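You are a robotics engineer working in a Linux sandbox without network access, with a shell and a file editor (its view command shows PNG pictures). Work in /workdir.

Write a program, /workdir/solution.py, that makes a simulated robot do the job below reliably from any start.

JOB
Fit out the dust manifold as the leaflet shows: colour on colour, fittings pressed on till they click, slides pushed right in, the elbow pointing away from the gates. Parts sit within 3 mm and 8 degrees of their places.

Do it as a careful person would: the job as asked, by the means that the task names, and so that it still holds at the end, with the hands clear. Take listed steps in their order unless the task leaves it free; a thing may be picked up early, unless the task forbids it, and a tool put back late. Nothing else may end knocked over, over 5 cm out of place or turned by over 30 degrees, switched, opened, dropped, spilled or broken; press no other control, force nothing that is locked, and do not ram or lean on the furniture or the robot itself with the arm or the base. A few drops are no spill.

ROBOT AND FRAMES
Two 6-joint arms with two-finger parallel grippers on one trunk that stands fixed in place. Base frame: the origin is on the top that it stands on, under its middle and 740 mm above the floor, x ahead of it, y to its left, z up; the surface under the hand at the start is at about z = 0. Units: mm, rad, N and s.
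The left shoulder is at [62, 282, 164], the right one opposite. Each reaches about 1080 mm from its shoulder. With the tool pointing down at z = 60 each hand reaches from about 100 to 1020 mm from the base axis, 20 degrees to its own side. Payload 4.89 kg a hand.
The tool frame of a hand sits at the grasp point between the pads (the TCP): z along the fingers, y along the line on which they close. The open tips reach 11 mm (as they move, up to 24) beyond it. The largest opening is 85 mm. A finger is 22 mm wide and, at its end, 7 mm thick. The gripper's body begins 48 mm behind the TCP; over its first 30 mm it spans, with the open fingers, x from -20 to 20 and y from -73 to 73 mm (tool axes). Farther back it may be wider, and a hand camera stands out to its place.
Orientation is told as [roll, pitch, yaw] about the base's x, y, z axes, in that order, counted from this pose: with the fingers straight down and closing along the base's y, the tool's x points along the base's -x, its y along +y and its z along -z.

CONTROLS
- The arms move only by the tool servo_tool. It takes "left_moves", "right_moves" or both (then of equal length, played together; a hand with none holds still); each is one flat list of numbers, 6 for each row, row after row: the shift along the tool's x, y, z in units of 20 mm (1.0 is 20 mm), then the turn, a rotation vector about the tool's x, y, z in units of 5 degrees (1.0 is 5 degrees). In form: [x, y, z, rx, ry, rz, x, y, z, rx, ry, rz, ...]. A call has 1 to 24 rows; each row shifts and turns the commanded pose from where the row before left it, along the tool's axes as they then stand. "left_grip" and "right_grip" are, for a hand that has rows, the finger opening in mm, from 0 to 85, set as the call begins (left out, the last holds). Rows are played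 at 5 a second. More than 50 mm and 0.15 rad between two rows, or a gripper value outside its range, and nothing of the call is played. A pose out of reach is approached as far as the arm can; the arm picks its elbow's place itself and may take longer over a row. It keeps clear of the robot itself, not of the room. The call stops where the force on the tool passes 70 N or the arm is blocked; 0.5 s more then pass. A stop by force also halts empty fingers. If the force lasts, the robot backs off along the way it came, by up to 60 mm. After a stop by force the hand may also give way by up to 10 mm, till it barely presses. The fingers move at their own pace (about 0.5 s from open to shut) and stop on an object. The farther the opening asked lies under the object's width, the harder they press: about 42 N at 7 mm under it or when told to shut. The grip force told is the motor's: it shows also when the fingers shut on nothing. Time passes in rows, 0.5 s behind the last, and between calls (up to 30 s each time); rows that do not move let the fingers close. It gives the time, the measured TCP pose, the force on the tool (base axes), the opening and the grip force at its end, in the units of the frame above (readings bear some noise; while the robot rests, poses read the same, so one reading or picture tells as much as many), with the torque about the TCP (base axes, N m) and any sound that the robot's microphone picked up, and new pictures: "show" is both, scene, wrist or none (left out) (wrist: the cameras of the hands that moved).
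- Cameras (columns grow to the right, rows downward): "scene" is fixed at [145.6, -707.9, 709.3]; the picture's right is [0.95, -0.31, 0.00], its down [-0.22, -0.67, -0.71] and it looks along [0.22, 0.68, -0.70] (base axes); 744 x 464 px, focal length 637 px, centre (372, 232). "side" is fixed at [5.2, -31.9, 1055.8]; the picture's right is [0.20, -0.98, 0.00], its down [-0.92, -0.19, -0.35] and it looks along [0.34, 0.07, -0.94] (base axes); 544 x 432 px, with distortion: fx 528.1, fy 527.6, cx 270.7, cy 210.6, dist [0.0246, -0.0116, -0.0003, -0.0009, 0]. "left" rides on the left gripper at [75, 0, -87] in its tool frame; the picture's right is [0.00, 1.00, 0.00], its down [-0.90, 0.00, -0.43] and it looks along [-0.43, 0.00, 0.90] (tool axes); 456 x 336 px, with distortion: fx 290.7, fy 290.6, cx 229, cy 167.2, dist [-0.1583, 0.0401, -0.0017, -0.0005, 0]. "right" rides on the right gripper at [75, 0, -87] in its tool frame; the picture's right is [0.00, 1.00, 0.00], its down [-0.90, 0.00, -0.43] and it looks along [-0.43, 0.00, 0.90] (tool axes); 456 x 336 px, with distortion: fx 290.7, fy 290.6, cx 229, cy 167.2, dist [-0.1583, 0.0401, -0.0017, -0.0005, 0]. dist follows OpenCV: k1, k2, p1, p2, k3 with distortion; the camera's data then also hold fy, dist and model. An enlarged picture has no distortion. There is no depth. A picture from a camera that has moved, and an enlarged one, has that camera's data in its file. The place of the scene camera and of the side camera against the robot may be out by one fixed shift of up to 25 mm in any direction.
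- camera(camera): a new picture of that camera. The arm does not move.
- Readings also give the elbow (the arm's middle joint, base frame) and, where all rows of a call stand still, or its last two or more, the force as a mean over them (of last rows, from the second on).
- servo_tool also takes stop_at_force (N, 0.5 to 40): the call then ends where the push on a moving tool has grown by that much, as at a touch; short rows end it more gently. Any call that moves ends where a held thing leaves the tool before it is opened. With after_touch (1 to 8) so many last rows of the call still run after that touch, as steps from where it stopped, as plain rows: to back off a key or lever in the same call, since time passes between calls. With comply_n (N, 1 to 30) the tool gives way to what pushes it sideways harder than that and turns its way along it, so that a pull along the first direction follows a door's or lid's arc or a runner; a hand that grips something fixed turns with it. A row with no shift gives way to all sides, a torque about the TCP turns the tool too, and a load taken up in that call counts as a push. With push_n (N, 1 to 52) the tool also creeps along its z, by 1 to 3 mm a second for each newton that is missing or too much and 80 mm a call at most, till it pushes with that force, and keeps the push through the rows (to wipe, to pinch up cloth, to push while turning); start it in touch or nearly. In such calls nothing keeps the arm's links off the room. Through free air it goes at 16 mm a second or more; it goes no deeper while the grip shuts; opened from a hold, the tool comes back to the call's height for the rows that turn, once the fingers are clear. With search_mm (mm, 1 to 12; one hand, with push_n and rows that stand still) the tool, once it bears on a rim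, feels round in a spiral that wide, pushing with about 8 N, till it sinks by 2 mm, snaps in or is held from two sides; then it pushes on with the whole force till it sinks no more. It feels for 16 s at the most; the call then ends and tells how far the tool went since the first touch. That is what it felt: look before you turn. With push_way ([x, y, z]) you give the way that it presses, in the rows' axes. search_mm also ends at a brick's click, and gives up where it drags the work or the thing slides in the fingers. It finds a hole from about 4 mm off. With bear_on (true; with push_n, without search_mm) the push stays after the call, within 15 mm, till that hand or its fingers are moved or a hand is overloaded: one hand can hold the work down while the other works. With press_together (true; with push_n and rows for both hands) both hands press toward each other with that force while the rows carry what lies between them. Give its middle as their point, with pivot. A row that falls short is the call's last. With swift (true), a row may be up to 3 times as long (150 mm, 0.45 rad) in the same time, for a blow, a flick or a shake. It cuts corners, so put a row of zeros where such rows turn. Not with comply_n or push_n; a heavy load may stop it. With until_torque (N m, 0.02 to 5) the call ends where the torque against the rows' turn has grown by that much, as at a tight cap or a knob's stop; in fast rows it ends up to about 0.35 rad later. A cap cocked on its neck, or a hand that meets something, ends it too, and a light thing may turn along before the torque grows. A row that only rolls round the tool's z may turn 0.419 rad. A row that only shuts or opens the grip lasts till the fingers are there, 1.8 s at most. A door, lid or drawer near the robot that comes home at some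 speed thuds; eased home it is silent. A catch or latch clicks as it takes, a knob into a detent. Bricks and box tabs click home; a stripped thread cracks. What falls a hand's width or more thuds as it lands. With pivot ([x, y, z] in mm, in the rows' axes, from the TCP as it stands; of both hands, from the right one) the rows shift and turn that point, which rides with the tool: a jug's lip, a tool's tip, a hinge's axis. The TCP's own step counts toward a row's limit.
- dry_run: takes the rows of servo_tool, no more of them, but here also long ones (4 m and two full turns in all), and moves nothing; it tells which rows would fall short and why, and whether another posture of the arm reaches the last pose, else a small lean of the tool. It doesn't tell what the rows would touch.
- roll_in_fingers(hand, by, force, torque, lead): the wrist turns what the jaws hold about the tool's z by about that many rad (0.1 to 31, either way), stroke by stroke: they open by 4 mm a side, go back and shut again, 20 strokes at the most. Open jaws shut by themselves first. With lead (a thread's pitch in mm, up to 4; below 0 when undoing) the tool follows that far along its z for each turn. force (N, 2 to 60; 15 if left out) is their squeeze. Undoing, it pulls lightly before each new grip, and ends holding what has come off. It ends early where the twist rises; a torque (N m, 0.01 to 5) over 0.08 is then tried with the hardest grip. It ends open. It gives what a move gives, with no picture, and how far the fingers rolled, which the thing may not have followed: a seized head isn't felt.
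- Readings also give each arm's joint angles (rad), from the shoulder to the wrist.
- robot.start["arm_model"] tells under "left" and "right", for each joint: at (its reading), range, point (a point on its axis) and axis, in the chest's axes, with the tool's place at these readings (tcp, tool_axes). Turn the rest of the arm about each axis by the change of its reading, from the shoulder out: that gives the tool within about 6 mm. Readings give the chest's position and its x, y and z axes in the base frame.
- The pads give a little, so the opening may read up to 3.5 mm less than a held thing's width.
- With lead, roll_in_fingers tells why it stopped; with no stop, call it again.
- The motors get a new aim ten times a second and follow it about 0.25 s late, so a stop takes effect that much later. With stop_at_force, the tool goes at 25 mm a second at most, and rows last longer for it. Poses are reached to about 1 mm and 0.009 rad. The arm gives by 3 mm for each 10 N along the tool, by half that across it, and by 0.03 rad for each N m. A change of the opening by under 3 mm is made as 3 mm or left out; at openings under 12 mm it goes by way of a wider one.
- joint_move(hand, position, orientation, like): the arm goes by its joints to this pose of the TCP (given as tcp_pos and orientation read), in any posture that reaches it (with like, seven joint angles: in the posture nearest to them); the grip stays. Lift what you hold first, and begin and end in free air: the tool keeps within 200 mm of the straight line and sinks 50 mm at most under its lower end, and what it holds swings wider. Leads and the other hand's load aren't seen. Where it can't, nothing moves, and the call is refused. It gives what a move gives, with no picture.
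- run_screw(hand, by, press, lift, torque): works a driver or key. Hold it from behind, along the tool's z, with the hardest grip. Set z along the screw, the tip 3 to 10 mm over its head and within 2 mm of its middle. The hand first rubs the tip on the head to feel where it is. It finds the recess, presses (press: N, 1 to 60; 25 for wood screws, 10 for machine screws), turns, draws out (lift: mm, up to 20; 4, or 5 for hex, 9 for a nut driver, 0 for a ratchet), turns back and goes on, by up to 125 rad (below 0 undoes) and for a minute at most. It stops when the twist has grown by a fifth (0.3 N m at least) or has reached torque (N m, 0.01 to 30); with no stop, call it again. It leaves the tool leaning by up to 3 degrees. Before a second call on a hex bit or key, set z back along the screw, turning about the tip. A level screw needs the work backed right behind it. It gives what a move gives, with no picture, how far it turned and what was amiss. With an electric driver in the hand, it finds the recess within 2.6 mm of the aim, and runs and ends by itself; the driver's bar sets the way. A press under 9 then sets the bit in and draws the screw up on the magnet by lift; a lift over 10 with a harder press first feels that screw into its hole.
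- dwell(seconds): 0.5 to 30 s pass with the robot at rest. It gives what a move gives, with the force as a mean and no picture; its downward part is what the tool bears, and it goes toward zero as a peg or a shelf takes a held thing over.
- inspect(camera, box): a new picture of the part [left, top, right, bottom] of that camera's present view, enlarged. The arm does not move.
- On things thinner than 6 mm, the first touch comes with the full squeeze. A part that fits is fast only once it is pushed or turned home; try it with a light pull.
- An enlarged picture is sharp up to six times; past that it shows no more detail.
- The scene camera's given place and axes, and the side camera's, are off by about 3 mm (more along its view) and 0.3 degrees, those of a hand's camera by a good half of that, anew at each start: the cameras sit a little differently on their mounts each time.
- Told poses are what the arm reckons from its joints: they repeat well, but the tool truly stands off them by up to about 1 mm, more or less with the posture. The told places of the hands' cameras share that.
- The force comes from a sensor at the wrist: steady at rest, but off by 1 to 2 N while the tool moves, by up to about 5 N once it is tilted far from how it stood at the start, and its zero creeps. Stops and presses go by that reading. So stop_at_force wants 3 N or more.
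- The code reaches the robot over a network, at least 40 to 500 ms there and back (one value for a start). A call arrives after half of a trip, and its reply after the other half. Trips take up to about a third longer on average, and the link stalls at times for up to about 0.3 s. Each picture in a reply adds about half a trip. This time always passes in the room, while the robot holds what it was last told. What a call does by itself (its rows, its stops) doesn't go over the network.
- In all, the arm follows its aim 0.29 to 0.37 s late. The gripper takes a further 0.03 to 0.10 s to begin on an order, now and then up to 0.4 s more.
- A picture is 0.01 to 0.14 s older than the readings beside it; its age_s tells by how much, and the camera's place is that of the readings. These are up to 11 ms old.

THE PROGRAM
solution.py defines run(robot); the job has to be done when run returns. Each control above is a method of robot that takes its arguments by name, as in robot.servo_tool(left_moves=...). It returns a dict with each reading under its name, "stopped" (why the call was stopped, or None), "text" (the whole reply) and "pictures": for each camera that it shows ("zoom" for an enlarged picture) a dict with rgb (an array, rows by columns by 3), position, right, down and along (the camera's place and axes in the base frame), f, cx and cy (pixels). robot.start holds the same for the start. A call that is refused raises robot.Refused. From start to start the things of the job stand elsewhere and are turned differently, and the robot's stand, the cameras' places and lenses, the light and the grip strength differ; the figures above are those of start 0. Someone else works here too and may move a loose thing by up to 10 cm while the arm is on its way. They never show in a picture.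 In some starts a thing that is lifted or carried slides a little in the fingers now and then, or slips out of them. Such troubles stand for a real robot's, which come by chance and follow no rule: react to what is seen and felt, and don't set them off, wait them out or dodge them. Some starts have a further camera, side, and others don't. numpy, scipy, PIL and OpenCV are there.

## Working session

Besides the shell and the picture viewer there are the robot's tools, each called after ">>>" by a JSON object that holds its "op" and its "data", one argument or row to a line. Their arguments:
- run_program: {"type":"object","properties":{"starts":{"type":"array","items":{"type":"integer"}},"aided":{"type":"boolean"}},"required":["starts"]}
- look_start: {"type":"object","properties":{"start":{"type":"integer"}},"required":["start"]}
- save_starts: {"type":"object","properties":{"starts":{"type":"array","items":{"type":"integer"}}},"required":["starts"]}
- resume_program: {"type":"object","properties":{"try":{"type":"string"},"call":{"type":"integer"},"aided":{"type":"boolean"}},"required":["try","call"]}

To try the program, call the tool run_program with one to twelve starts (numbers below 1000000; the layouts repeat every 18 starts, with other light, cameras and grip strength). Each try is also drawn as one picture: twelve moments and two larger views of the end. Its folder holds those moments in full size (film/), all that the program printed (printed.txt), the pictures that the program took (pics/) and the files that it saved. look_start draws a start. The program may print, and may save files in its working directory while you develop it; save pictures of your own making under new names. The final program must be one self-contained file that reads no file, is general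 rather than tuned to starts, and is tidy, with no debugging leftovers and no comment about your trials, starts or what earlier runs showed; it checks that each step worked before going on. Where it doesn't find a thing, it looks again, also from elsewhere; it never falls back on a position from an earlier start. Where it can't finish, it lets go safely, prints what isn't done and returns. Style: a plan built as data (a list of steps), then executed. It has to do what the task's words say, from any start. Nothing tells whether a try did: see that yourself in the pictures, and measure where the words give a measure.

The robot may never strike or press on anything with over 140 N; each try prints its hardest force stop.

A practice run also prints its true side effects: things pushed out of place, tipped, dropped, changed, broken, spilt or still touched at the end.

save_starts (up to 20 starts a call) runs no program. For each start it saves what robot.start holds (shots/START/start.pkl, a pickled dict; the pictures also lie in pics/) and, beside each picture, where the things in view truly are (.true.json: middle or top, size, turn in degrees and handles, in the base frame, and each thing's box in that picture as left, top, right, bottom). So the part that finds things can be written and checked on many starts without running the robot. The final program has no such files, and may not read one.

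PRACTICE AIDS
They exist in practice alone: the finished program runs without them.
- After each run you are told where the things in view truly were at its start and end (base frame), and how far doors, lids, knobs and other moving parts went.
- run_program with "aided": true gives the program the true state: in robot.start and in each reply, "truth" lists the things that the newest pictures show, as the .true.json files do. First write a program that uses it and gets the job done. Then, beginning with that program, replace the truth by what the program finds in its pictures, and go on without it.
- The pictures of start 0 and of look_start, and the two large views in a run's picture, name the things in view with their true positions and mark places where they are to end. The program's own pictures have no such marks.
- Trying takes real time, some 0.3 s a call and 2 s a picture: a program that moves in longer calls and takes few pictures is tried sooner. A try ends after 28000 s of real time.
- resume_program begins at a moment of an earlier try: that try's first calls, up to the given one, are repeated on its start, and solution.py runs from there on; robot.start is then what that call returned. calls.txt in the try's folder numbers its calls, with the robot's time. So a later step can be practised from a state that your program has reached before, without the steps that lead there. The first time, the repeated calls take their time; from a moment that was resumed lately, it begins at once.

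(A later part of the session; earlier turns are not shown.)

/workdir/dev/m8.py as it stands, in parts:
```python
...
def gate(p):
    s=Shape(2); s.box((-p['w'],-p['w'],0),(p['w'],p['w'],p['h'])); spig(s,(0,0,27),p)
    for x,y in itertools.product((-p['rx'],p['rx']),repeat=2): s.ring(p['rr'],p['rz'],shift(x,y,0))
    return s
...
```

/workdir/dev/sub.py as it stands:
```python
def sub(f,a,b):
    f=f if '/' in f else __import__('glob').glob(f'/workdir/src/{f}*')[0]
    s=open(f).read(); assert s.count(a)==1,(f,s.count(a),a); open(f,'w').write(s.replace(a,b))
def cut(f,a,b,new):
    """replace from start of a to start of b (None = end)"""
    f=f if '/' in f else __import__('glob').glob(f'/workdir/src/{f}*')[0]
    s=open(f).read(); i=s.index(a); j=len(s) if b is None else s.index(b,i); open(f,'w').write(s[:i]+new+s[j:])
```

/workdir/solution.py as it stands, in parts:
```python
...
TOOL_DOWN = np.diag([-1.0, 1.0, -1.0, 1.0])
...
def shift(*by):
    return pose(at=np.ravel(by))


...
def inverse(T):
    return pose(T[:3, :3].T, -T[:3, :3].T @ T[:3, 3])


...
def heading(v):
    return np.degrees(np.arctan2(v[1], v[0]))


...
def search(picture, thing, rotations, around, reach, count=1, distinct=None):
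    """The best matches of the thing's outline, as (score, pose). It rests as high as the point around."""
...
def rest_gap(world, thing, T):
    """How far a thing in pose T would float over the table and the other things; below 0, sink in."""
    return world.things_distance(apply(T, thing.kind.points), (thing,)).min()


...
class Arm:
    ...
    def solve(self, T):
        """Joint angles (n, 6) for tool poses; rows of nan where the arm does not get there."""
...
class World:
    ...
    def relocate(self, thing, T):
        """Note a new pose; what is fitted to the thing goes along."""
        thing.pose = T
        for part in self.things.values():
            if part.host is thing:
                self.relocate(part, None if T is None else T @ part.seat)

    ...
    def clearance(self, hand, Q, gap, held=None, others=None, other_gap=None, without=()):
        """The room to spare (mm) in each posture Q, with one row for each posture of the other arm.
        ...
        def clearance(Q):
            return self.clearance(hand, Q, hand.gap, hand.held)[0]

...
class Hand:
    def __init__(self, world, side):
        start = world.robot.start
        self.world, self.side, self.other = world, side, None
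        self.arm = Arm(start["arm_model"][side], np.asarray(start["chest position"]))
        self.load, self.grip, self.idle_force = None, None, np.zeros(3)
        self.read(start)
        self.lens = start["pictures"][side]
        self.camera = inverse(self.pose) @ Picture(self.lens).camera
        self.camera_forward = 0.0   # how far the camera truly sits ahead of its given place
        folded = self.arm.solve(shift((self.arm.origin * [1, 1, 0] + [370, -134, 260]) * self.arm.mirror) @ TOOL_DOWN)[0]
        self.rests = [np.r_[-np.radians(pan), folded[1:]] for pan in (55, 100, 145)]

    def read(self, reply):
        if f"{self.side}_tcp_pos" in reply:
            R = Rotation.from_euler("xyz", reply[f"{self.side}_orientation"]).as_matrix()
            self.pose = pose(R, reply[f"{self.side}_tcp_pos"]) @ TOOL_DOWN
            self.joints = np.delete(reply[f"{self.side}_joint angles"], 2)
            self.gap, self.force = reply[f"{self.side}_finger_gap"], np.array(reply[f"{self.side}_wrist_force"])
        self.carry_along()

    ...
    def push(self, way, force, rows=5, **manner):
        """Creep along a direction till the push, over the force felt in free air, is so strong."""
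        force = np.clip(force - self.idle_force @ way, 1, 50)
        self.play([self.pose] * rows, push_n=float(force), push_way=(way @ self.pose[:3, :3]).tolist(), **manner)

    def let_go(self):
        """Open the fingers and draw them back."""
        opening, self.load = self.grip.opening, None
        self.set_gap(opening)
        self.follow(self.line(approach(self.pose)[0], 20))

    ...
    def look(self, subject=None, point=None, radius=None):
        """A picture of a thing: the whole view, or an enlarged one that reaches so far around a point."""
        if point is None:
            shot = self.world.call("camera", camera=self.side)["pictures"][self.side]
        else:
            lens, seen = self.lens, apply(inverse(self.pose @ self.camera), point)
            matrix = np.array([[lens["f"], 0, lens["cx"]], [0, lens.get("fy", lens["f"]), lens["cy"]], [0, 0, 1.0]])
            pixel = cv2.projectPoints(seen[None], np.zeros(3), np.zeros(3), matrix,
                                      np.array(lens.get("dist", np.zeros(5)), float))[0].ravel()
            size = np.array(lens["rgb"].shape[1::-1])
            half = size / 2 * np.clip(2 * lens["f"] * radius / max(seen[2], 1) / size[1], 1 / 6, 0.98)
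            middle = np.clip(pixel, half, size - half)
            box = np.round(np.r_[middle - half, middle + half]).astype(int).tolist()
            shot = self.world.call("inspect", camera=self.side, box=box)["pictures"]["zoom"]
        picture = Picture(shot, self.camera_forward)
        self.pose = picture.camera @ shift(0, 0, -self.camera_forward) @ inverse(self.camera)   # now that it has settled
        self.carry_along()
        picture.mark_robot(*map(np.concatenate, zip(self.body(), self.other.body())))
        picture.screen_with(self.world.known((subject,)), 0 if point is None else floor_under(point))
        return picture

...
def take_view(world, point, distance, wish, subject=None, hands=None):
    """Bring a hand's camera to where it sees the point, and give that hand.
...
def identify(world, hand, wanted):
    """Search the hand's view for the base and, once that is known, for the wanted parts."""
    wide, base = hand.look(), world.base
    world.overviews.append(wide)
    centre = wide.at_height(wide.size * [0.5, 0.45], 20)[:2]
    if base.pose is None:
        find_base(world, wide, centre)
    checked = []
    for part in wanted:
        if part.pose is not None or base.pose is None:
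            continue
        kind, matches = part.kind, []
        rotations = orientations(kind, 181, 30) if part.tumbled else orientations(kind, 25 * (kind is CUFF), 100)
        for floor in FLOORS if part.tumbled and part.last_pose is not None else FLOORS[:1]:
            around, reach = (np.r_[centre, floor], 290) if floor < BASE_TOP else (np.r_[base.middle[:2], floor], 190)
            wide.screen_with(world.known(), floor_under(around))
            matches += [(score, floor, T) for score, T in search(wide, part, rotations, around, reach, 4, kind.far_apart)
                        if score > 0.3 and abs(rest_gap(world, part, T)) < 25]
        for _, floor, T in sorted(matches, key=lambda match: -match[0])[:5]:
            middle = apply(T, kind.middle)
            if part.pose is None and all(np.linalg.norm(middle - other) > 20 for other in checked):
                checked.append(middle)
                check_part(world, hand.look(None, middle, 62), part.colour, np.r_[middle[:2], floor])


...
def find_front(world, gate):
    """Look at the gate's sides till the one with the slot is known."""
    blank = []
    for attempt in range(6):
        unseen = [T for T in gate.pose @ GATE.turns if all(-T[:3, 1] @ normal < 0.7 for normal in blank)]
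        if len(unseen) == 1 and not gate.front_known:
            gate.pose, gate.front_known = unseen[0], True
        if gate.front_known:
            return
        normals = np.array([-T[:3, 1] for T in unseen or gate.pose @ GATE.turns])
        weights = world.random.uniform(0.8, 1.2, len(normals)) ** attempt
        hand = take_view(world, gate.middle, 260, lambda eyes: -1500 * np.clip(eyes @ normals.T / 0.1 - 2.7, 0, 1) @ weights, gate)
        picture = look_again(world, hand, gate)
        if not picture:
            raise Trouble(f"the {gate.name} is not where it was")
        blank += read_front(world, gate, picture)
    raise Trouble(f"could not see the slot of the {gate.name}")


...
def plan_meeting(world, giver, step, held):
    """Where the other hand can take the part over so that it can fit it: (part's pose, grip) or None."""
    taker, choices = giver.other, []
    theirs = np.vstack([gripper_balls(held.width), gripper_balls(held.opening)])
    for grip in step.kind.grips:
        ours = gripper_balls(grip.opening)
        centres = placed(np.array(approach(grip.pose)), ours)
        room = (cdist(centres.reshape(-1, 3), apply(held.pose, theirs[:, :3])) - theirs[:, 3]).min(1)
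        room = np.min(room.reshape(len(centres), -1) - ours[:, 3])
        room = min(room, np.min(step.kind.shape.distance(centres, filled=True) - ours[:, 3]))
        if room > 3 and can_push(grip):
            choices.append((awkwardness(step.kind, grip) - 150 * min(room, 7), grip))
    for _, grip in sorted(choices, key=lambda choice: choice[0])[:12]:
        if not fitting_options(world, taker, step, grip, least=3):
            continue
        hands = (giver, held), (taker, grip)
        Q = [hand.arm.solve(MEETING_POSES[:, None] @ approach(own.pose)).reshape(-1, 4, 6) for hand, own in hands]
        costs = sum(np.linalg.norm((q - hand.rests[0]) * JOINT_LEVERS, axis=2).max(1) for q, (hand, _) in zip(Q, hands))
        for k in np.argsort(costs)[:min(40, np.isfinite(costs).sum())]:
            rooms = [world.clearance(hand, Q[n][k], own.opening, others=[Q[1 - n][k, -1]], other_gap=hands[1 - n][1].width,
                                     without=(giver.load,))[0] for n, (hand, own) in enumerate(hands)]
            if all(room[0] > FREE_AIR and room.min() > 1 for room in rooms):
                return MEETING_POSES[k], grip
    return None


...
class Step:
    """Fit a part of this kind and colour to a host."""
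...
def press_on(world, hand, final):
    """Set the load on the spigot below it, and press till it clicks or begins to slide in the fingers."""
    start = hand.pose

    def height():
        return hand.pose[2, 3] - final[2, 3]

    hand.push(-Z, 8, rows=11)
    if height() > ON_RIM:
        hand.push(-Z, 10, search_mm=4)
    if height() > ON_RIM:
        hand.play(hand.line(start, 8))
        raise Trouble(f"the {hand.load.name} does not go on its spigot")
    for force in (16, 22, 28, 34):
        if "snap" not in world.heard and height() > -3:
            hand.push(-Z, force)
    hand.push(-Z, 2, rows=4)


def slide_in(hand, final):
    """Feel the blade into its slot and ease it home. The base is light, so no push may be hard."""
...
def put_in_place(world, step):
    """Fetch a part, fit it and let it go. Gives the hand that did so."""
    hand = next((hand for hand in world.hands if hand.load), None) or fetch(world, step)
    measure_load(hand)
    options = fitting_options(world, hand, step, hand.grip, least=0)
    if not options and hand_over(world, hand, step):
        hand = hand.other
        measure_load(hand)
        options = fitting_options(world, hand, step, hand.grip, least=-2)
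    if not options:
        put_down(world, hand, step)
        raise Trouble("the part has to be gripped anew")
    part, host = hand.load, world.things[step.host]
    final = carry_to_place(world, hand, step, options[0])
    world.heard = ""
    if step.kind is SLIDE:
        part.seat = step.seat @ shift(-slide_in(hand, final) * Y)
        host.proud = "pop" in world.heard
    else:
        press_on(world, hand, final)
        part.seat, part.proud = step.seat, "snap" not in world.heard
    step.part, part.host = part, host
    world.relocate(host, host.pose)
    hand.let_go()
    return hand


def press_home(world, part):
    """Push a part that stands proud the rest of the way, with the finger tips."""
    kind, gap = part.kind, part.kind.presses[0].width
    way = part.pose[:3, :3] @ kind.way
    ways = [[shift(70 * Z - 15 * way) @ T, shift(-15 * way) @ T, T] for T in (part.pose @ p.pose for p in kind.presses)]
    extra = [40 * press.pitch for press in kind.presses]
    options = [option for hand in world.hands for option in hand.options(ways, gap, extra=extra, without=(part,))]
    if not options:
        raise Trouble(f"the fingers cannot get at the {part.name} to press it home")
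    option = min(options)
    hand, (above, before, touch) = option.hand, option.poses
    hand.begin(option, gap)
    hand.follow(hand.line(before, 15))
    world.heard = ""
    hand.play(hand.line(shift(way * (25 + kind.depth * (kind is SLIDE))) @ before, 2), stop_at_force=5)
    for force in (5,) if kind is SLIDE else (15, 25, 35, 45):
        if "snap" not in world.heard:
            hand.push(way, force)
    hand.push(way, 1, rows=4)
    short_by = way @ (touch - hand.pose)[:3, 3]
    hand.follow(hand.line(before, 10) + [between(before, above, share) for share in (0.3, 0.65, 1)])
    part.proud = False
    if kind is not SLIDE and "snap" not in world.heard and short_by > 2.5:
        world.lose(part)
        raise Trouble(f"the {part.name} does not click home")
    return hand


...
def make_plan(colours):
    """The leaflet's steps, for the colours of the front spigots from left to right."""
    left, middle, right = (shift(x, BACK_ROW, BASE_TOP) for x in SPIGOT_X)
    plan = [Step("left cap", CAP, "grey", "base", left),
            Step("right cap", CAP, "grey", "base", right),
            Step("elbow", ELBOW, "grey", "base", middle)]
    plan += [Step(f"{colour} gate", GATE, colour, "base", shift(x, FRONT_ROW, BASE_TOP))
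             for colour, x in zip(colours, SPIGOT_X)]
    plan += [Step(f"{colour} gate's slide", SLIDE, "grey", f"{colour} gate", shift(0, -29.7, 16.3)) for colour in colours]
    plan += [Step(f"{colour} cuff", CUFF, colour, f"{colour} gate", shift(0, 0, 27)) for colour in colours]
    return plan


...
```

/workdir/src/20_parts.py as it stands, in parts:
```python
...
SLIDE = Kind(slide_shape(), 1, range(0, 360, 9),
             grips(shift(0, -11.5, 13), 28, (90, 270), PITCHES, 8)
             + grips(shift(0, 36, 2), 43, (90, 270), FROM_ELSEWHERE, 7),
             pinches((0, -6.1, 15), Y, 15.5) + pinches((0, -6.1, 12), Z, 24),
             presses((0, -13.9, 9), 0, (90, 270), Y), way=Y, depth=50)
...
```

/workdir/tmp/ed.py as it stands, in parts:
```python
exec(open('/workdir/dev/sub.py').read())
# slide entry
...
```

```bash
cd /workdir; cat src/60_world*; grep -n "heading" -r src dev | head; awk 'length>120{print FILENAME": "FNR": "length}' src/*
```

```text
# ======================================================================================
# What is known of the room, and ways through it
# ======================================================================================

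class Trouble(Exception):
    """Something did not go as planned; another try may help."""


class Stuck(Exception):
    """The job cannot be finished."""


@dataclass(eq=False)
class Thing:
    name: str
    kind: Kind
    colour: str
    tumbled: bool = False         # whether it may lie any way up
    pose: np.ndarray = None       # None while its place is not known
    last_pose: np.ndarray = None  # where it was when it went missing
    front_known: bool = False     # of a gate: whether its pose tells on which side the slot is
    host: "Thing" = None          # what it is fitted to
    seat: np.ndarray = None       # its pose in the host's frame
    proud: bool = False           # whether it is in its place, but not yet right home

    @property
    def middle(self):
        return apply(self.pose, self.kind.middle)

    def distance(self, points):
        return self.kind.shape.distance(apply(inverse(self.pose), points), filled=True)


def unseen_leaflet_distance(points):
    """Distance to all the room that the leaflet may take up, as long as it has not been found."""
    return np.maximum(box_distance(points, (420, -360, -50), (900, 320, 265)),
                      (points - 420 * X) @ unit([-np.sqrt(3), 0, 1]))


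JOINT_LEVERS = np.array([600, 500, 400, 330, 330, 330])   # mm of way that a radian counts for
ARM_MARGINS = np.array([22, 22, 48, 38] + [22] * 5)       # what each link keeps from the other arm
FREE_AIR = 15                                             # clearance for fast moves


class World:
    def __init__(self, robot, things):
        self.robot, self.things = robot, {thing.name: thing for thing in things}
        self.left, self.right = self.hands = [Hand(self, side) for side in ("left", "right")]
        self.left.other, self.right.other = self.right, self.left
        self.random = np.random.default_rng(0)
        self.base, self.spigot_colours = self.things["base"], None
        self.heard = ""          # the sounds since this was last cleared
        self.failed_grips = []   # tool poses at which the fingers got no hold
        self.overviews = []      # pictures of the table

    def call(self, control, **arguments):
        try:
            reply = getattr(self.robot, control)(**arguments)
        except self.robot.Refused as refusal:
            raise Trouble(f"{control} was refused: {refusal}") from None
        self.heard += " ".join(line for line in reply["text"].splitlines() if line.startswith("heard"))
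        for hand in self.hands:
            hand.read(reply)
        return reply

    def known(self, without=()):
        return [thing for thing in self.things.values() if thing.pose is not None and thing not in without]

    def relocate(self, thing, T):
        """Note a new pose; what is fitted to the thing goes along."""
        thing.pose = T
        for part in self.things.values():
            if part.host is thing:
                self.relocate(part, None if T is None else T @ part.seat)

    def lose(self, thing):
        """Note that a thing's place is no longer known."""
        thing.last_pose, thing.tumbled = thing.pose, thing.kind is not BASE
        thing.host, thing.front_known, thing.proud = None, False, False
        self.relocate(thing, None)

    def furniture_distance(self, points):
        """Distance to the workplace's bounds: the wall with its shelf, the side bench, the robot's middle post."""
        leaflet = self.things["leaflet"].pose   # it stands before the wall, so the wall is at least that far
        p = points - (0 if leaflet is None else max(0, leaflet[0, 3] - 465)) * X
        brackets = np.maximum(box_distance(p, (405, -325, 480), (900, 235, 900)),
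                              (p - (405, 0, 598)) @ unit([-0.44, 0, -1]))
        return np.minimum.reduce([630 - p[..., 0], 1000 - np.abs(p[..., 1]), brackets,
                                  box_distance(p, (348, -345, 600), (900, 265, 900)),
                                  box_distance(points, (-900, -1400, -100), (320, -720, 170)),
                                  rod_distance(points, (0, 0, 0), (0, 0, 60), 50),
                                  box_distance(points, (-100, -27, 92), (75, 27, 111), fillet=6) + 4,
                                  rod_distance(points, (0, 0, 130), (-140, 0, 800), 20)])

    def things_distance(self, points, without=(), within=100):
        """Distance to the table and to the things on it; exact only up to within."""
        nearest = points[..., 2].copy()
        for thing in self.known(without):
            near = np.sum((points - thing.middle) ** 2, -1) < (thing.kind.radius + within) ** 2
            if near.any():
                nearest[near] = np.minimum(nearest[near], thing.distance(points[near]))
        if self.things["leaflet"].pose is None and self.things["leaflet"] not in without:
            nearest = np.minimum(nearest, unseen_leaflet_distance(points))
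        return nearest

    def clearance(self, hand, Q, gap, held=None, others=None, other_gap=None, without=()):
        """The room to spare (mm) in each posture Q, with one row for each posture of the other arm.

        held is the load's kind and its pose in the tool frame.
        """
        arm, gripper = hand.arm, gripper_balls(gap)
        T, links = arm.chain(Q)
        if held:
            gripper = np.vstack([gripper, np.pad(apply(held[1], held[0].points), ((0, 0), (0, 1)))])
        tool = placed(T, gripper)
        centres, radii, link = arm.link_balls(links)
        centres, radii = np.concatenate([centres, tool], 1), np.concatenate([radii, gripper[:, 3]])
        link = np.concatenate([link, np.full(len(gripper), 8)])
        allowance = np.where(link < 8, 12, np.where(radii > 15, 4, 0))
        moving = link > 1
        spare = [self.things_distance(centres[:, moving], (hand.load, *without)) - (radii + allowance)[moving],
                 self.furniture_distance(centres[:, moving]) - radii[moving] - 10]
        for own, first, margin in ((0, 5, 32), (1, 5, 30), (2, 5, 30), (4, 8, 22), (5, 8, 0)):
            ends = links[:, own, :, None]
            spare.append(rod_distance(centres[:, link >= first], ends[:, 0], ends[:, 1], arm.RADII[own])
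                         - radii[link >= first] - margin)
        alone = np.min([part.min(1) for part in spare], 0)
        rows = []
        for posture in [hand.other.joints] if others is None else others:
            T_other, links_other = hand.other.arm.chain(posture)
            spare = np.minimum.reduce([rod_distance(centres, *ends, radius) - np.maximum(ARM_MARGINS[link], margin)
                                       for ends, radius, margin in zip(links_other[0], arm.RADII, ARM_MARGINS)])
            balls = gripper_balls(other_gap or hand.other.gap)
            near = np.linalg.norm(centres - apply(T_other[0], -50 * Z), axis=-1) < 200
            apart_by = cdist(centres[near], placed(T_other, balls)[0]) - balls[:, 3]
            spare[near] = np.minimum(spare[near], apart_by.min(1) - 2)
            rows.append(np.minimum(alone, (spare - radii).min(1)))
        return np.array(rows)

    def route(self, hand, goal):
        """Postures that lead to the goal posture, by straight lines in joint space."""
        def clearance(Q):
            return self.clearance(hand, Q, hand.gap, hand.held)[0]

        ends = np.array([hand.joints, goal])
        at_ends = clearance(ends)

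        def is_clear(a, b):
            Q = np.linspace(a, b, int(np.linalg.norm((b - a) * JOINT_LEVERS) / 14) + 2)
            leaving = at_ends - 2 + 0.08 * cdist(Q * JOINT_LEVERS, ends * JOINT_LEVERS)
            return np.all(clearance(Q) >= np.minimum(leaving.min(1), FREE_AIR))

        if is_clear(*ends):
            return list(ends)
        tools = hand.arm.chain(ends)[0]
        raised = hand.arm.solve([shift(0, 0, up) @ T for T in tools for up in (-30, 30, 70, 120, 180)])
        folded = np.linspace(*ends, 7)
        folded[:, 1:5] = hand.rests[0][1:5]
        for count in (20, 70, 70, 70):
            share, width = self.random.uniform((-0.1, 0.1), (1.1, 0.6), (3000, 2)).T[..., None]
            scattered = ends[0] + share * (ends[1] - ends[0]) + width * self.random.normal(size=(3000, 6))
            T = hand.arm.chain(scattered)[0]
            tame = (T[:, 2, 2] < tools[:, 2, 2].max() + 0.25) & (T[:, 2, 3] > min(*tools[:, 2, 3], 150))
            nodes = np.vstack([raised, folded, scattered[tame]])
            nodes = nodes[np.all((nodes > hand.arm.low) & (nodes < hand.arm.high), 1)][:8 * count]
            path = shortest_path(np.vstack([ends, nodes[clearance(nodes) > FREE_AIR + 10][:count]]), is_clear)
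            if path:
                return path
        raise Trouble(f"no free way for the {hand.side} arm")


def shortest_path(nodes, is_clear):
    """The shortest chain of postures from the first to the second whose links are all clear, or None."""
    lengths, checked = cdist(nodes * JOINT_LEVERS, nodes * JOINT_LEVERS) + 60, {}
    while len(checked) < 300:
        before = dijkstra(lengths, indices=1, return_predecessors=True)[1]
        if before[0] < 0:
            break
        path = [0]
        while path[-1] != 1:
            path.append(before[path[-1]])
        for edge in zip(path, path[1:]):
            if edge not in checked:
                checked[edge] = is_clear(*nodes[list(edge)])
            if not checked[edge]:
                lengths[edge] = lengths[edge[::-1]] = np.inf
                break
        else:
            return list(nodes[path])
    return None
src/10_geometry.py:81:def heading(v):
dev/sol_run023.py:96:def heading(v):
dev/sol_run023.py:1955:def desc(T): return f"{T[:3,3].round(1)} yaw {heading(T[:3,0]):.1f} tilt {tilt_of(T):.1f}"
dev/s5.py:7:        if v is not None: (F if abs((heading(A[:3,0])-t['yaw']+180)%360-180)<20 else B).append(v)
dev/sol_run015.py:96:def heading(v):
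dev/sol_run015.py:1696:def desc(T): return f"{T[:3,3].round(1)} yaw {heading(T[:3,0]):.1f} tilt {tilt_of(T):.1f}"
dev/log.py:26:def desc(T): return f"{T[:3,3].round(1)} yaw {heading(T[:3,0]):.1f} tilt {tilt_of(T):.1f}"
dev/sol_run019.py:96:def heading(v):
dev/sol_run019.py:1940:def desc(T): return f"{T[:3,3].round(1)} yaw {heading(T[:3,0]):.1f} tilt {tilt_of(T):.1f}"
dev/vt.py:23:def desc(T): return f"at {T[:3,3].round(1)} yaw {heading(T[:3,0]):.1f} tilt {angle_between(T[:3,2],Z):.1f}"
src/70_hand.py: 27: 121
src/70_hand.py: 151: 121
src/75_find.py: 74: 121
src/75_find.py: 176: 131
src/80_fetch.py: 135: 123
src/90_job.py: 24: 122
```

```bash
cd /workdir; cat src/00_head* src/10_geometry*; cat dev/log.py; cat dev/build.sh
```

```text
"""Fit out the dust manifold: caps, elbow, gates, slides and cuffs, in the leaflet's order.

The hand cameras find each thing by its colour, then by fitting its shape to the edges in an
enlarged picture. Ball models of both arms choose the hand, the grip and the way through the air.
A held part and its place are measured from one camera pose, so the camera's errors cancel.
Each step is checked by sound, feel and sight, and is tried again if it did not work.
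"""
import itertools
from dataclasses import dataclass, field, replace

import cv2
import numpy as np
from scipy.sparse.csgraph import dijkstra
from scipy.spatial.distance import cdist
from scipy.spatial.transform import Rotation


# ======================================================================================
# Geometry. A pose is a 4 x 4 matrix; lengths are in mm, named angles in degrees.
# ======================================================================================

X, Y, Z = np.eye(3)
HERE = np.eye(4)
TOOL_DOWN = np.diag([-1.0, 1.0, -1.0, 1.0])


def unit(v):
    v = np.asarray(v, float)
    return v / np.maximum(np.linalg.norm(v, axis=-1, keepdims=True), 1e-9)


def pose(rotation=None, at=(0, 0, 0)):
    T = np.eye(4)
    if rotation is not None:
        T[:3, :3] = rotation
    T[:3, 3] = at
    return T


def shift(*by):
    return pose(at=np.ravel(by))


def twist(rotvec):
    return cv2.Rodrigues(np.asarray(rotvec, float))[0]


def rotvec_of(R):
    return Rotation.from_matrix(R[:3, :3]).as_rotvec()


def turn(axis, degrees):
    return pose(twist(unit(axis) * np.radians(degrees)))


def inverse(T):
    return pose(T[:3, :3].T, -T[:3, :3].T @ T[:3, 3])


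def apply(T, points):
    return np.asarray(points, float) @ T[:3, :3].T + T[:3, 3]


def angle_between(a, b):
    return np.degrees(np.arccos(np.clip(unit(a) @ unit(b), -1, 1)))


def tilt_of(T):
    return angle_between(T[:3, 2], Z)


def swing(a, b):
    """The smallest turn that takes direction a to direction b."""
    axis = np.cross(a, b)
    if np.linalg.norm(axis) < 1e-9:
        axis = np.cross(a, X if abs(unit(a)[0]) < 0.9 else Y)
    return turn(axis, angle_between(a, b))


def about(point, T):
    """The turn T, made about a point in place of the origin."""
    return shift(point) @ T @ shift(-np.asarray(point, float))


def between(A, B, share):
    R = A[:3, :3] @ twist(share * rotvec_of(A[:3, :3].T @ B[:3, :3]))
    return pose(R, A[:3, 3] + share * (B[:3, 3] - A[:3, 3]))


def apart(A, B):
    """Distance (mm) and angle (degrees) between two poses."""
    return (np.linalg.norm(A[:3, 3] - B[:3, 3]),
            np.degrees(np.linalg.norm(rotvec_of(A[:3, :3].T @ B[:3, :3]))))


def heading(v):
    return np.degrees(np.arctan2(v[1], v[0]))


def directions(count):
    """Unit vectors spread evenly over the sphere."""
    k = np.arange(count) + 0.5
    z, a = 1 - 2 * k / count, k * np.pi * (3 - np.sqrt(5))
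    r = np.sqrt(1 - z * z)
    return np.stack([r * np.cos(a), r * np.sin(a), z], 1)


def spread(points, count):
    """Indices of so many points that lie far from each other."""
    chosen, gaps = [], np.linalg.norm(points - points.mean(0), axis=1)
    for _ in range(count):
        chosen.append(np.argmax(gaps))
        gaps = np.minimum(gaps if len(chosen) > 1 else np.inf, np.linalg.norm(points - points[chosen[-1]], axis=1))
    return chosen


def corner_distance(*excess):
    """Signed distance to a solid, from how far a point lies beyond each pair of its faces."""
    outside = np.sqrt(sum(np.maximum(e, 0) ** 2 for e in excess))
    return outside + np.minimum(np.maximum.reduce(excess), 0)


def box_distance(points, low, high, fillet=0.0):
    low, high = np.asarray(low, np.float32), np.asarray(high, np.float32)
    excess = np.abs(points - (low + high) / 2) - ((high - low) / 2 - fillet)
    return corner_distance(excess[..., 0], excess[..., 1], excess[..., 2]) - fillet


def rod_distance(points, a, b, radius):
    a, along = np.asarray(a, float), np.asarray(b, float) - a
    share = np.clip(np.sum((points - a) * along, -1) / np.sum(along * along, -1), 0, 1)
    return np.linalg.norm(points - a - share[..., None] * along, axis=-1) - radius


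class Shape:
    """A rigid thing: solids give its distance field, edge samples give its look in a picture.

    An edge sample is a point, a tangent and a radius. With a radius it stands for a piece of
    a round surface, whose outline lies that far to the side of the point, wherever one looks from.
    """

    def __init__(self, spacing=2.0):
        self.spacing = spacing
        self.solids, self.hollows = [], []
        self.edges = np.zeros((0, 7))

    def add_edges(self, points, tangents, radius=0.0):
        for r in (radius, -radius) if radius else (0,):
            rows = np.column_stack([points, unit(tangents), np.full(len(points), r)])
            self.edges = np.vstack([self.edges, rows])

    def line(self, a, b, radius=0.0):
        a, b = np.asarray(a, float), np.asarray(b, float)
        count = max(1, round(np.linalg.norm(b - a) / self.spacing))
        points = a + (np.arange(count)[:, None] + 0.5) / count * (b - a)
        self.add_edges(points, np.tile(b - a, (count, 1)), radius)

    def loop(self, corners):
        for a, b in zip(corners, corners[1:] + corners[:1]):
            self.line(a, b)

    def ring(self, radius, z, frame=HERE, thickness=0.0, arc=360):
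        count = max(6, round(np.radians(arc) * (radius + thickness) / self.spacing))
        a = (np.arange(count) + 0.5) / count * np.radians(arc)
        points = np.stack([radius * np.cos(a), radius * np.sin(a), np.full(count, z)], 1)
        tangents = np.stack([-np.sin(a), np.cos(a), 0 * a], 1)
        self.add_edges(apply(frame, points), tangents @ frame[:3, :3].T, thickness)

    def box(self, low, high, fillet=0.0, edges=True):
        self.solids.append(lambda p: box_distance(p, low, high, fillet))
        ends = np.array([low, high], float) + [[fillet], [-fillet]]
        for axis, i, j in itertools.product(range(3), range(2), range(2)) if edges else ():
            a, b = ends.copy()
            for other, end in (((axis + 1) % 3, i), ((axis + 2) % 3, j)):
                a[other] = b[other] = ends[end, other]
            self.line(a, b, fillet)

    def lathe(self, profile, frame=HERE, hollow=False, plain=()):
        """A round solid or bore along z, from (radius, z) pairs; plain pairs show no edge."""
        back = inverse(frame).astype(np.float32)
        radii, heights = np.array(profile, float).T
        middle, half = (heights[-1] + heights[0]) / 2, (heights[-1] - heights[0]) / 2 + 0.3 * hollow
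        rising = heights + 1e-3 * np.arange(len(heights))

        def distance(p):
            p = p @ back[:3, :3].T + back[:3, 3]
            return corner_distance(np.hypot(p[..., 0], p[..., 1]) - np.interp(p[..., 2], rising, radii),
                                   np.abs(p[..., 2] - middle) - half)

        (self.hollows if hollow else self.solids).append(distance)
        for k, (radius, z) in enumerate(profile):
            if k not in plain:
                self.ring(radius, z, frame)
            if k and not hollow and radius == radii[k - 1]:
                self.line(*apply(frame, [heights[k - 1] * Z, z * Z]), radius)

    def bend(self, radius, thickness, frame):
        """A quarter of a ring of round section, from the frame's x axis to its y axis."""
        back = inverse(frame).astype(np.float32)

        def distance(p):
            p = p @ back[:3, :3].T + back[:3, 3]
            tube = np.hypot(np.hypot(p[..., 0], p[..., 1]) - radius, p[..., 2]) - thickness
            return corner_distance(tube, -p[..., 0] - 1, -p[..., 1] - 1)

        self.solids.append(distance)
        self.ring(radius, 0, frame, thickness, arc=90)

    def distance(self, points, filled=False):
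        """Signed distance to the surface; filled leaves the bores out."""
        points = np.asarray(points, np.float32)
        d = np.minimum.reduce([solid(points) for solid in self.solids])
        for hollow in () if filled else self.hollows:
            d = np.maximum(d, -hollow(points))
        return d

    def edge_points(self, eye):
        """Where the edge samples lie when seen from eye (in the shape's frame)."""
        centres, tangents, radii = np.split(self.edges, [3, 6], axis=1)
        sight = eye - centres
        sight -= tangents * np.sum(sight * tangents, 1, keepdims=True)
        lean = np.clip(np.abs(radii) / np.linalg.norm(sight, axis=1, keepdims=True), 0, 1)
        return (centres + radii * np.sqrt(1 - lean ** 2) * unit(np.cross(tangents, sight))
                + np.abs(radii) * lean * unit(sight))

    def shows(self, points, eye):
        """Which points are not hidden from eye by the shape itself."""
        steps = np.array([0.4, 1, 2, 3.5, 5.5, 8, 11, 15, 19, 24, 29, 35, 42, 50, 60, 72])
        lines = points[:, None] + unit(eye - points)[:, None] * steps[:, None]
        return self.distance(lines).min(1) > -0.1

    def surface(self, count=80):
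        """So many points that are spread over the edges and round surfaces."""
        points = np.vstack([self.edge_points(1000 * view) for view in directions(12)])
        return points[spread(points, count)]


# ---------------- dev logging wrapper ----------------
import sys, traceback, time, re, pickle
_run = run
class Spy:
    def __init__(s, robot):
        s.robot, s.start, s.Refused, s.n, s.pics, s.truth = robot, robot.start, robot.Refused, 0, 0, {}
    def __getattr__(s, name):
        def call(**k):
            s.n += 1
            if s.n > 900: raise RuntimeError('call budget')
            try: r = getattr(s.robot, name)(**k)
            except s.Refused as e:
                print(f"   #{s.n} {name} REFUSED {e}"); raise
            if 'truth' in r: s.last_truth = r['truth']
            if name in ('camera', 'inspect'):
                s.pics += 1; print(f"   #{s.n} pic{s.pics} {name} {k} {r.get(k['camera']+'_tcp_pos','')}"); return r
            h = 'left' if 'left_moves' in k or k.get('hand') == 'left' else 'right'
            a = {x: (len(v) // 6 if 'moves' in x else np.round(v, 2).tolist()) for x, v in k.items()}
            notes = [l[:230] for l in r['text'].split('\n') if not re.match(r'(t|left_\w+|right_\w+|left_joint angles|right_joint angles|chest \w+):', l) and 'joints allow' not in l and 'mean force' not in l and l.strip()]
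            print(f"   #{s.n} t{r['t']} {a} -> {r[h+'_tcp_pos']} {r[h+'_orientation']} F{r[h+'_wrist_force']} gap {r[h+'_finger_gap']} {notes or ''}".replace("'", ""))
            return r
        return call
np.set_printoptions(suppress=True)
def desc(T): return f"{T[:3,3].round(1)} yaw {heading(T[:3,0]):.1f} tilt {tilt_of(T):.1f}"
def traced(f, show):
    def g(*a, **k):
        t = time.process_time(); r = f(*a, **k); m = show(r, *a, **k)
        if m: print(f" > {f.__name__}: {m} ({time.process_time()-t:.1f}s)")
        return r
    return g
refit = traced(refit, lambda r, p, t, *a, **k: f"{t.name} {r[0]:.2f} {desc(r[1])} moved {(r[1]-t.pose)[:3,3].round(1)} {apart(r[1],t.pose)[1]:.1f}deg")
recognise = traced(recognise, lambda r, w, p, t, *a: f"{t.name} {r[0]:.2f} {desc(r[1]) if r[1] is not None else ''}")
choose_grasp = traced(choose_grasp, lambda r, *a: f"{r[1].name} {r[0].hand.side} pitch {r[2].pitch:.0f} w {r[2].width} cost {r[0].cost:.0f} {desc(r[2].pose)}")
plan_meeting = traced(plan_meeting, lambda r, *a: f"{desc(r[0])} pitch {r[1].pitch:.0f}" if r else 'none')
calibrate = traced(calibrate, lambda r, w, h: f"{h.side} {h.camera_forward:.1f}")
check_place = traced(check_place, lambda r, w, s, h: f"{s.part.name} proud {s.part.proud} {(s.part.seat-s.seat)[:3,3].round(1)}")
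press_home = traced(press_home, lambda r, w, p: p.name)
_co = carry_out
def carry_out(world, step, *a):
    print("== STEP", step.name); sys.stdout.flush()
    pickle.dump({n: (t.pose, t.host and t.host.name, t.seat, t.front_known) for n, t in world.things.items()} | {'colours': world.spigot_colours, 'forward': [h.camera_forward for h in world.hands]}, open(f'state_{world.robot.n}.pkl', 'wb'))
    return _co(world, step, *a)
def run(robot):
    out = sys.stdout; sys.stdout = open('log.txt', 'w', buffering=1)
    try: _run(Spy(robot))
    except Exception: traceback.print_exc(file=sys.stdout)
    sys.stdout.flush()
    lines = [l for l in open('log.txt') if not l.startswith((' ', '=='))]
    print(''.join(l[:90].rstrip() + '\n' for l in lines)[-400:], file=out)
#!/bin/bash
# build.sh            -> final program
# build.sh dev/x.py   -> src pieces + experiment appended (may override run)
cd /workdir; cat src/*.py "$@" > solution.py; python3 -c "import ast;ast.parse(open('solution.py').read())" && wc -l solution.py
```

```bash
cd /workdir; cat > tmp/ed1.py <<'EOF'
exec(open('/workdir/dev/sub.py').read())
sub('10','''def heading(v):
    return np.degrees(np.arctan2(v[1], v[0]))


''','')
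sub('60','''    def known(self, without=()):''','''    @property
    def clicked(self):
        """Whether a fit was heard to click home, and not to pop off again."""
        return self.heard.rfind("snap") > self.heard.rfind("pop")

    def known(self, without=()):''')
sub('85','''        if "snap" not in world.heard and height() > -3:''','''        if not world.clicked and height() > -3:''')
sub('85','''        part.seat = step.seat @ shift(-slide_in(hand, final) * Y)
        host.proud = "pop" in world.heard
    else:
        press_on(world, hand, final)
        part.seat, part.proud = step.seat, "snap" not in world.heard
    step.part, part.host = part, host
    world.relocate(host, host.pose)
    hand.let_go()
    return hand
''','''        try:
            part.seat = step.seat @ shift(-slide_in(hand, final) * Y)
        finally:
            host.proud |= "pop" in world.heard
    else:
        press_on(world, hand, final)
        part.seat, part.proud = step.seat, not world.clicked
    step.part, part.host = part, host
    world.relocate(host, host.pose)
    hand.let_go()
    part.proud |= step.kind is not SLIDE and not world.clicked
    return hand
''')
sub('85','''        if "snap" not in world.heard:
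            hand.push(way, force)''','''        if not world.clicked:
            hand.push(way, force)''')
sub('85','''    if kind is not SLIDE and "snap" not in world.heard and short_by > 2.5:''','''    if kind is not SLIDE and not world.clicked and short_by > 2.5:''')
sub('70','''        folded = self.arm.solve(shift((self.arm.origin * [1, 1, 0] + [370, -134, 260]) * self.arm.mirror) @ TOOL_DOWN)[0]
''','''        near_by = (self.arm.origin * [1, 1, 0] + [370, -134, 260]) * self.arm.mirror
        folded = self.arm.solve(shift(near_by) @ TOOL_DOWN)[0]
''')
sub('70','''        self.pose = picture.camera @ shift(0, 0, -self.camera_forward) @ inverse(self.camera)   # now that it has settled
''','''        self.pose = picture.camera @ shift(0, 0, -self.camera_forward) @ inverse(self.camera)   # the settled pose
''')
sub('75','''            matches += [(score, floor, T) for score, T in search(wide, part, rotations, around, reach, 4, kind.far_apart)
                        if score > 0.3 and abs(rest_gap(world, part, T)) < 25]
''','''            found = search(wide, part, rotations, around, reach, 4, kind.far_apart)
            matches += [(score, floor, T) for score, T in found if score > 0.3 and abs(rest_gap(world, part, T)) < 25]
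''')
sub('75','''        hand = take_view(world, gate.middle, 260, lambda eyes: -1500 * np.clip(eyes @ normals.T / 0.1 - 2.7, 0, 1) @ weights, gate)
''','''        hand = take_view(world, gate.middle, 260,
                         lambda eyes: -1500 * np.clip(eyes @ normals.T / 0.1 - 2.7, 0, 1) @ weights, gate)
''')
sub('80','''            rooms = [world.clearance(hand, Q[n][k], own.opening, others=[Q[1 - n][k, -1]], other_gap=hands[1 - n][1].width,
                                     without=(giver.load,))[0] for n, (hand, own) in enumerate(hands)]
''','''            rooms = [world.clearance(hand, Q[n][k], own.opening, others=[Q[1 - n][k, -1]],
                                     other_gap=hands[1 - n][1].width, without=(giver.load,))[0]
                     for n, (hand, own) in enumerate(hands)]
''')
sub('90','''    plan += [Step(f"{colour} gate's slide", SLIDE, "grey", f"{colour} gate", shift(0, -29.7, 16.3)) for colour in colours]
''','''    plan += [Step(f"{colour} gate's slide", SLIDE, "grey", f"{colour} gate", shift(0, -29.7, 16.3))
             for colour in colours]
''')
EOF
python3 tmp/ed1.py
for f in dev/log.py dev/vt.py; do sed -i 's/^def desc(T)/def heading(v): return np.degrees(np.arctan2(v[1], v[0]))\ndef desc(T)/' $f; done
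awk 'length>120{print FILENAME": "FNR": "length}' src/*; dev/build.sh; python3 -m pyflakes solution.py 2>&1 | head; grep -n '"snap"\|"pop"' solution.py; cat src/20_parts.py
```

```text
1993 solution.py
python3.13: No module named pyflakes
941:        return self.heard.rfind("snap") > self.heard.rfind("pop")
1802:            host.proud |= "pop" in world.heard


# ======================================================================================
# The parts. Each frame has its origin under the part's middle and z up, as it is fitted;
# y points from the manifold's front (the gates' slots) to its back (the elbow's outlet).
# ======================================================================================

BASE_TOP = 62
COLOURS = ("red", "yellow", "blue")
SPIGOT_X = (-90, 0, 90)
FRONT_ROW, BACK_ROW = -36, 48
OUTLET = shift(0, 0, 47) @ turn(X, -90)
ELBOW_SWAP = about((0, 24.4, 22.6), turn(Z - Y, 180))   # puts the socket where the outlet was
LEAFLET_FACE = turn(X, 60)


def add_spigot(shape, *at):
    shape.lathe([(18, 0), (18, 10.6), (16.8, 12)], shift(at), plain=(2,))
    shape.lathe([(15, 0.4), (15, 12)], shift(at), hollow=True)


def base_shape():
    shape = Shape(3.0)
    shape.box((-149.7, -84.8, 0), (149.7, 84.8, BASE_TOP))
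    for x in SPIGOT_X:
        add_spigot(shape, x, FRONT_ROW, BASE_TOP)
        add_spigot(shape, x, BACK_ROW, BASE_TOP)
        shape.box((x - 24.2, -6.8, BASE_TOP), (x + 24.2, 0.2, BASE_TOP + 5.6))
    return shape


def gate_shape():
    shape = Shape()
    shape.box((-27.9, -27.9, 0), (27.9, 27.9, 26.6))
    add_spigot(shape, 0, 0, 27)
    shape.lathe([(18.4, 0), (18.4, 14)], hollow=True, plain=(1,))
    for x, y in itertools.product((-22.85, 22.85), repeat=2):
        shape.ring(2.4, 27.7, shift(x, y, 0))
    return shape


def cap_shape():
    shape = Shape()
    shape.lathe([(21.9, 0), (21.9, 16.5), (21.4, 17.4), (20, 18)], plain=(1, 3))
    shape.lathe([(18.4, 0), (18.4, 14)], hollow=True, plain=(1,))
    return shape


def cuff_shape():
    shape = Shape()
    barbs = [corner for z in (26, 32, 38, 44) for corner in ((19, z), (17.5, z + 6))]
    shape.lathe([(22, 0), (22, 19.4), (17, 24)] + barbs, plain=(2, 4, 6, 8))
    shape.lathe([(18.4, 0), (18.4, 19), (15, 23), (15, 50)], hollow=True, plain=(1, 2))
    return shape


def elbow_shape():
    shape = Shape()
    shape.lathe([(21.9, 0), (21.9, 19.1)])
    shape.lathe([(19.45, 19.1), (19.45, 22.6)], plain=(1,))
    shape.bend(24.4, 19.45, pose(np.array([-Y, Z, -X]).T, (0, 24.4, 22.6)))
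    shape.lathe([(19.45, 24.4), (19.45, 32.2)], OUTLET, plain=(0,))
    shape.lathe([(21.9, 32.2), (21.9, 43.6)], OUTLET)
    shape.lathe([(18.2, 0), (18.2, 14)], hollow=True, plain=(1,))
    shape.lathe([(17.4, 30), (17.4, 43.6)], OUTLET, hollow=True, plain=(0,))
    return shape


def slide_shape():
    shape = Shape()
    shape.box((-13.9, -13.9, 0), (13.9, 1.6, 24), fillet=2.3)
    shape.box((-21.6, 0, 0), (21.6, 51.4, 3.8))
    shape.line((-20.2, 53.3, 2), (20.2, 53.3, 2))   # the bevelled tip
    shape.line((-13, 1.7, 3.9), (13, 1.7, 3.9))     # where blade and handle meet
    return shape


def leaflet_shape():
    """The sheet's outline, with its origin at the middle of its foot, and an ample wedge for its stand."""
    shape = Shape(8.0)
    shape.loop(list(apply(LEAFLET_FACE, [(-210, 0, 0), (210, 0, 0), (210, 306, 0), (-210, 306, 0)])))
    shape.solids.append(lambda p: np.maximum(box_distance(p, (-214, -4, -50), (214, 195, 269)),
                                             p @ LEAFLET_FACE[:3, 2] - 4))
    return shape


def tip_depth(gap):
    """How far the finger tips reach beyond the TCP at an opening."""
    return float(np.interp(gap, [0, 26, 44, 60, 72, 85], [24.8, 24.3, 22.5, 19.5, 16, 11]))


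def gripper_balls(gap):
    """The gripper as rows of x, y, z, radius in the tool frame, the fingers first."""
    tip, half = tip_depth(gap), gap / 2
    pads, links = [], []
    for s in (-1, 1):
        pads += [(x, s * (half + 3.3), tip - 3.3, 3.3) for x in (-7.7, 0, 7.7)]
        pads += [(x, s * (half + 6.5), tip - back, 6.5) for x in (-4.5, 4.5) for back in (12, 20, 28, 36)]
        for x, t in itertools.product((-1, 1), np.linspace(0, 1, 4)):
            links.append((x * (8 + 5 * t), s * ((half + 7) * (1 - t) + 13 * t), (tip - 45) * (1 - t) - 82 * t, 6.5))
            links.append((x * 8, s * ((half + 25) * (1 - t) + 63 * t), tip - 53 - 46 * t, 8))
    body = [(0, y, -69, 20) for y in (-20, 0, 20)] + [(0, 0, z, 39) for z in (-105, -135)]
    camera_and_plug = [(83, 0, -100, 21), (55, 0, -113, 12), (-44, 0, -96, 17), (-44, 0, -112, 17)]
    return np.array(pads + links + body + camera_and_plug, float)


@dataclass(eq=False)
class Grip:
    pose: np.ndarray   # of the tool, in the part's frame
    width: float
    pitch: float       # 0 from above, 90 from the side, 180 from below
    play: float = 13   # how much wider than the part the fingers open

    @property
    def opening(self):
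        return self.width + self.play


def grips(frame, width, spins, pitches, reach):
    """Grips across the frame's origin. From above, the tips' corners get no deeper than reach."""
    found = []
    for spin_by, pitch in itertools.product(spins, pitches):
        a = np.radians(pitch)
        depth = (reach - 11 * abs(np.sin(a))) / np.cos(a) if abs(pitch) < 50 else 7
        T = frame @ turn(Z, spin_by) @ turn(Y, pitch) @ TOOL_DOWN @ shift(0, 0, depth - tip_depth(width))
        found.append(Grip(T, width, tilt_of(T @ TOOL_DOWN)))
    return found


def pinches(point, axis, width):
    """Grips that close along an axis through a point, from all around that axis."""
    return grips(shift(point) @ swing(Y, axis), width, (0, 180), range(-165, 181, 15), 7)


def presses(point, gap, spins, way=-Z):
    """Finger poses in which the tips' foremost edge, as they push along way, touches a point."""
    found = []
    for spin_by, pitch in itertools.product(spins, FROM_ABOVE):
        R = turn(Z, spin_by) @ turn(Y, pitch) @ TOOL_DOWN
        if way @ R[:3, 2] > -0.01:
            edge = 11 * np.sign(np.round(way @ R[:3, 0], 2))
            found.append(Grip(shift(point) @ R @ shift(-edge, 0, -tip_depth(gap)), gap, abs(pitch)))
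    return found


class Kind:
    """What things of one kind share.

    One looks the same at symmetry turns about its z axis, and is looked for at the given spins.
    It goes into its place along way, over the last depth mm. Spare grips get it out of a tight spot.
    """

    def __init__(self, shape, symmetry, spins, all_grips=(), spare_grips=(), all_presses=(), way=-Z, depth=12):
        self.shape, self.spins, self.round = shape, spins, symmetry > 4
        self.turns = np.array([turn(Z, 360 * k / symmetry) for k in range(symmetry)])
        self.points = shape.surface()
        self.middle = (self.points.min(0) + self.points.max(0)) / 2
        self.radius = np.linalg.norm(self.points - self.middle, axis=1).max()
        self.grips, self.spare_grips = (list(filter(self.closes_freely, some)) for some in (all_grips, spare_grips))
        self.presses, self.way, self.depth = all_presses, way, depth
        self.templates = {}

    def closes_freely(self, grip):
        balls = gripper_balls(grip.width + 4)
        return np.min(self.shape.distance(apply(grip.pose, balls[:, :3]), filled=True) - balls[:, 3]) > 1

    def aligned(self, T, like):
        """Of the poses that look the same as T, the one that is turned least against another."""
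        poses = T @ self.turns
        return poses[np.argmax(np.sum(poses[:, :3, :3] * like[:3, :3], (1, 2)))]

    def difference(self, A, B):
        """How far, on average, the points of the thing lie apart in two poses."""
        return np.linalg.norm(apply(A, self.points) - apply(self.aligned(B, A), self.points), axis=1).mean()

    def far_apart(self, A, B):
        return np.linalg.norm(apply(A - B, self.middle)) > 30

    def template(self, view):
        """Points and tangents, side by side, of the outline as seen from VIEWS[view]."""
        if view not in self.templates:
            eye = self.middle + 350 * VIEWS[view]
            points, tangents = self.shape.edge_points(eye), self.shape.edges[:, 3:6]
            across = np.cross(tangents, VIEWS[view])
            shown = np.flatnonzero(self.shape.shows(points, eye) & (np.linalg.norm(across, axis=1) > 0.3))
            flat = np.hstack([np.cross(points, VIEWS[view]), 6 * np.abs(unit(across))])
            self.templates[view] = np.hstack([points, tangents])[shown[spread(flat[shown], 56)]]
        return self.templates[view]


VIEWS = directions(300)
ALL_ROUND, SQUARE = range(0, 360, 15), range(0, 360, 90)
FROM_ABOVE, FROM_ELSEWHERE = (0, 15, -15, 30, -30), (70, -70, 90, -90, 110, -110, 150, -150, 180)
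PITCHES = FROM_ABOVE + FROM_ELSEWHERE

BASE = Kind(base_shape(), 1, range(0, 360, 3))
LEAFLET = Kind(leaflet_shape(), 1, np.arange(-100, -79, 1.5))
CAP = Kind(cap_shape(), 72, (0,),
           grips(shift(0, 0, 9), 44, ALL_ROUND, PITCHES, 4.5),
           pinches(9 * Z, Z, 18),
           presses(18 * Z, 0, ALL_ROUND))
CUFF = Kind(cuff_shape(), 72, (0,),
            grips(shift(0, 0, 10), 44, ALL_ROUND, PITCHES, 5),
            grips(shift(0, 0, 40), 38, ALL_ROUND, PITCHES, 7) + pinches(25 * Z, Z, 50),
            presses(50 * Z, 26, ALL_ROUND))
GATE = Kind(gate_shape(), 4, range(0, 90, 9),
            grips(shift(0, 0, 15), 56, SQUARE, PITCHES, 7),
            grips(shift(0, 0, 35), 36, ALL_ROUND, PITCHES, 4) + pinches(19.5 * Z, Z, 39),
            presses(39 * Z, 26, ALL_ROUND))
SLIDE = Kind(slide_shape(), 1, range(0, 360, 9),
             grips(shift(0, -11.5, 13), 28, (90, 270), PITCHES, 8)
             + grips(shift(0, 36, 2), 43, (90, 270), FROM_ELSEWHERE, 7),
             pinches((0, -6.1, 15), Y, 15.5) + pinches((0, -6.1, 12), Z, 24),
             presses((0, -13.9, 9), 0, (90, 270), Y), way=Y, depth=50)
ELBOW = Kind(elbow_shape(), 1, ALL_ROUND,
             grips(shift(0, 0, 9), 44, ALL_ROUND, PITCHES, 3)
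             + grips(OUTLET @ shift(0, 0, 37), 44, ALL_ROUND, (0, 70, -70, 90, -90, 110, -110), 8),
             grips(shift(0, 7.1, 39.9) @ turn(X, -45), 39, ALL_ROUND, (70, -70, 90, -90, 110, -110), 7),
             presses((0, 3, 63), 0, ALL_ROUND))
```

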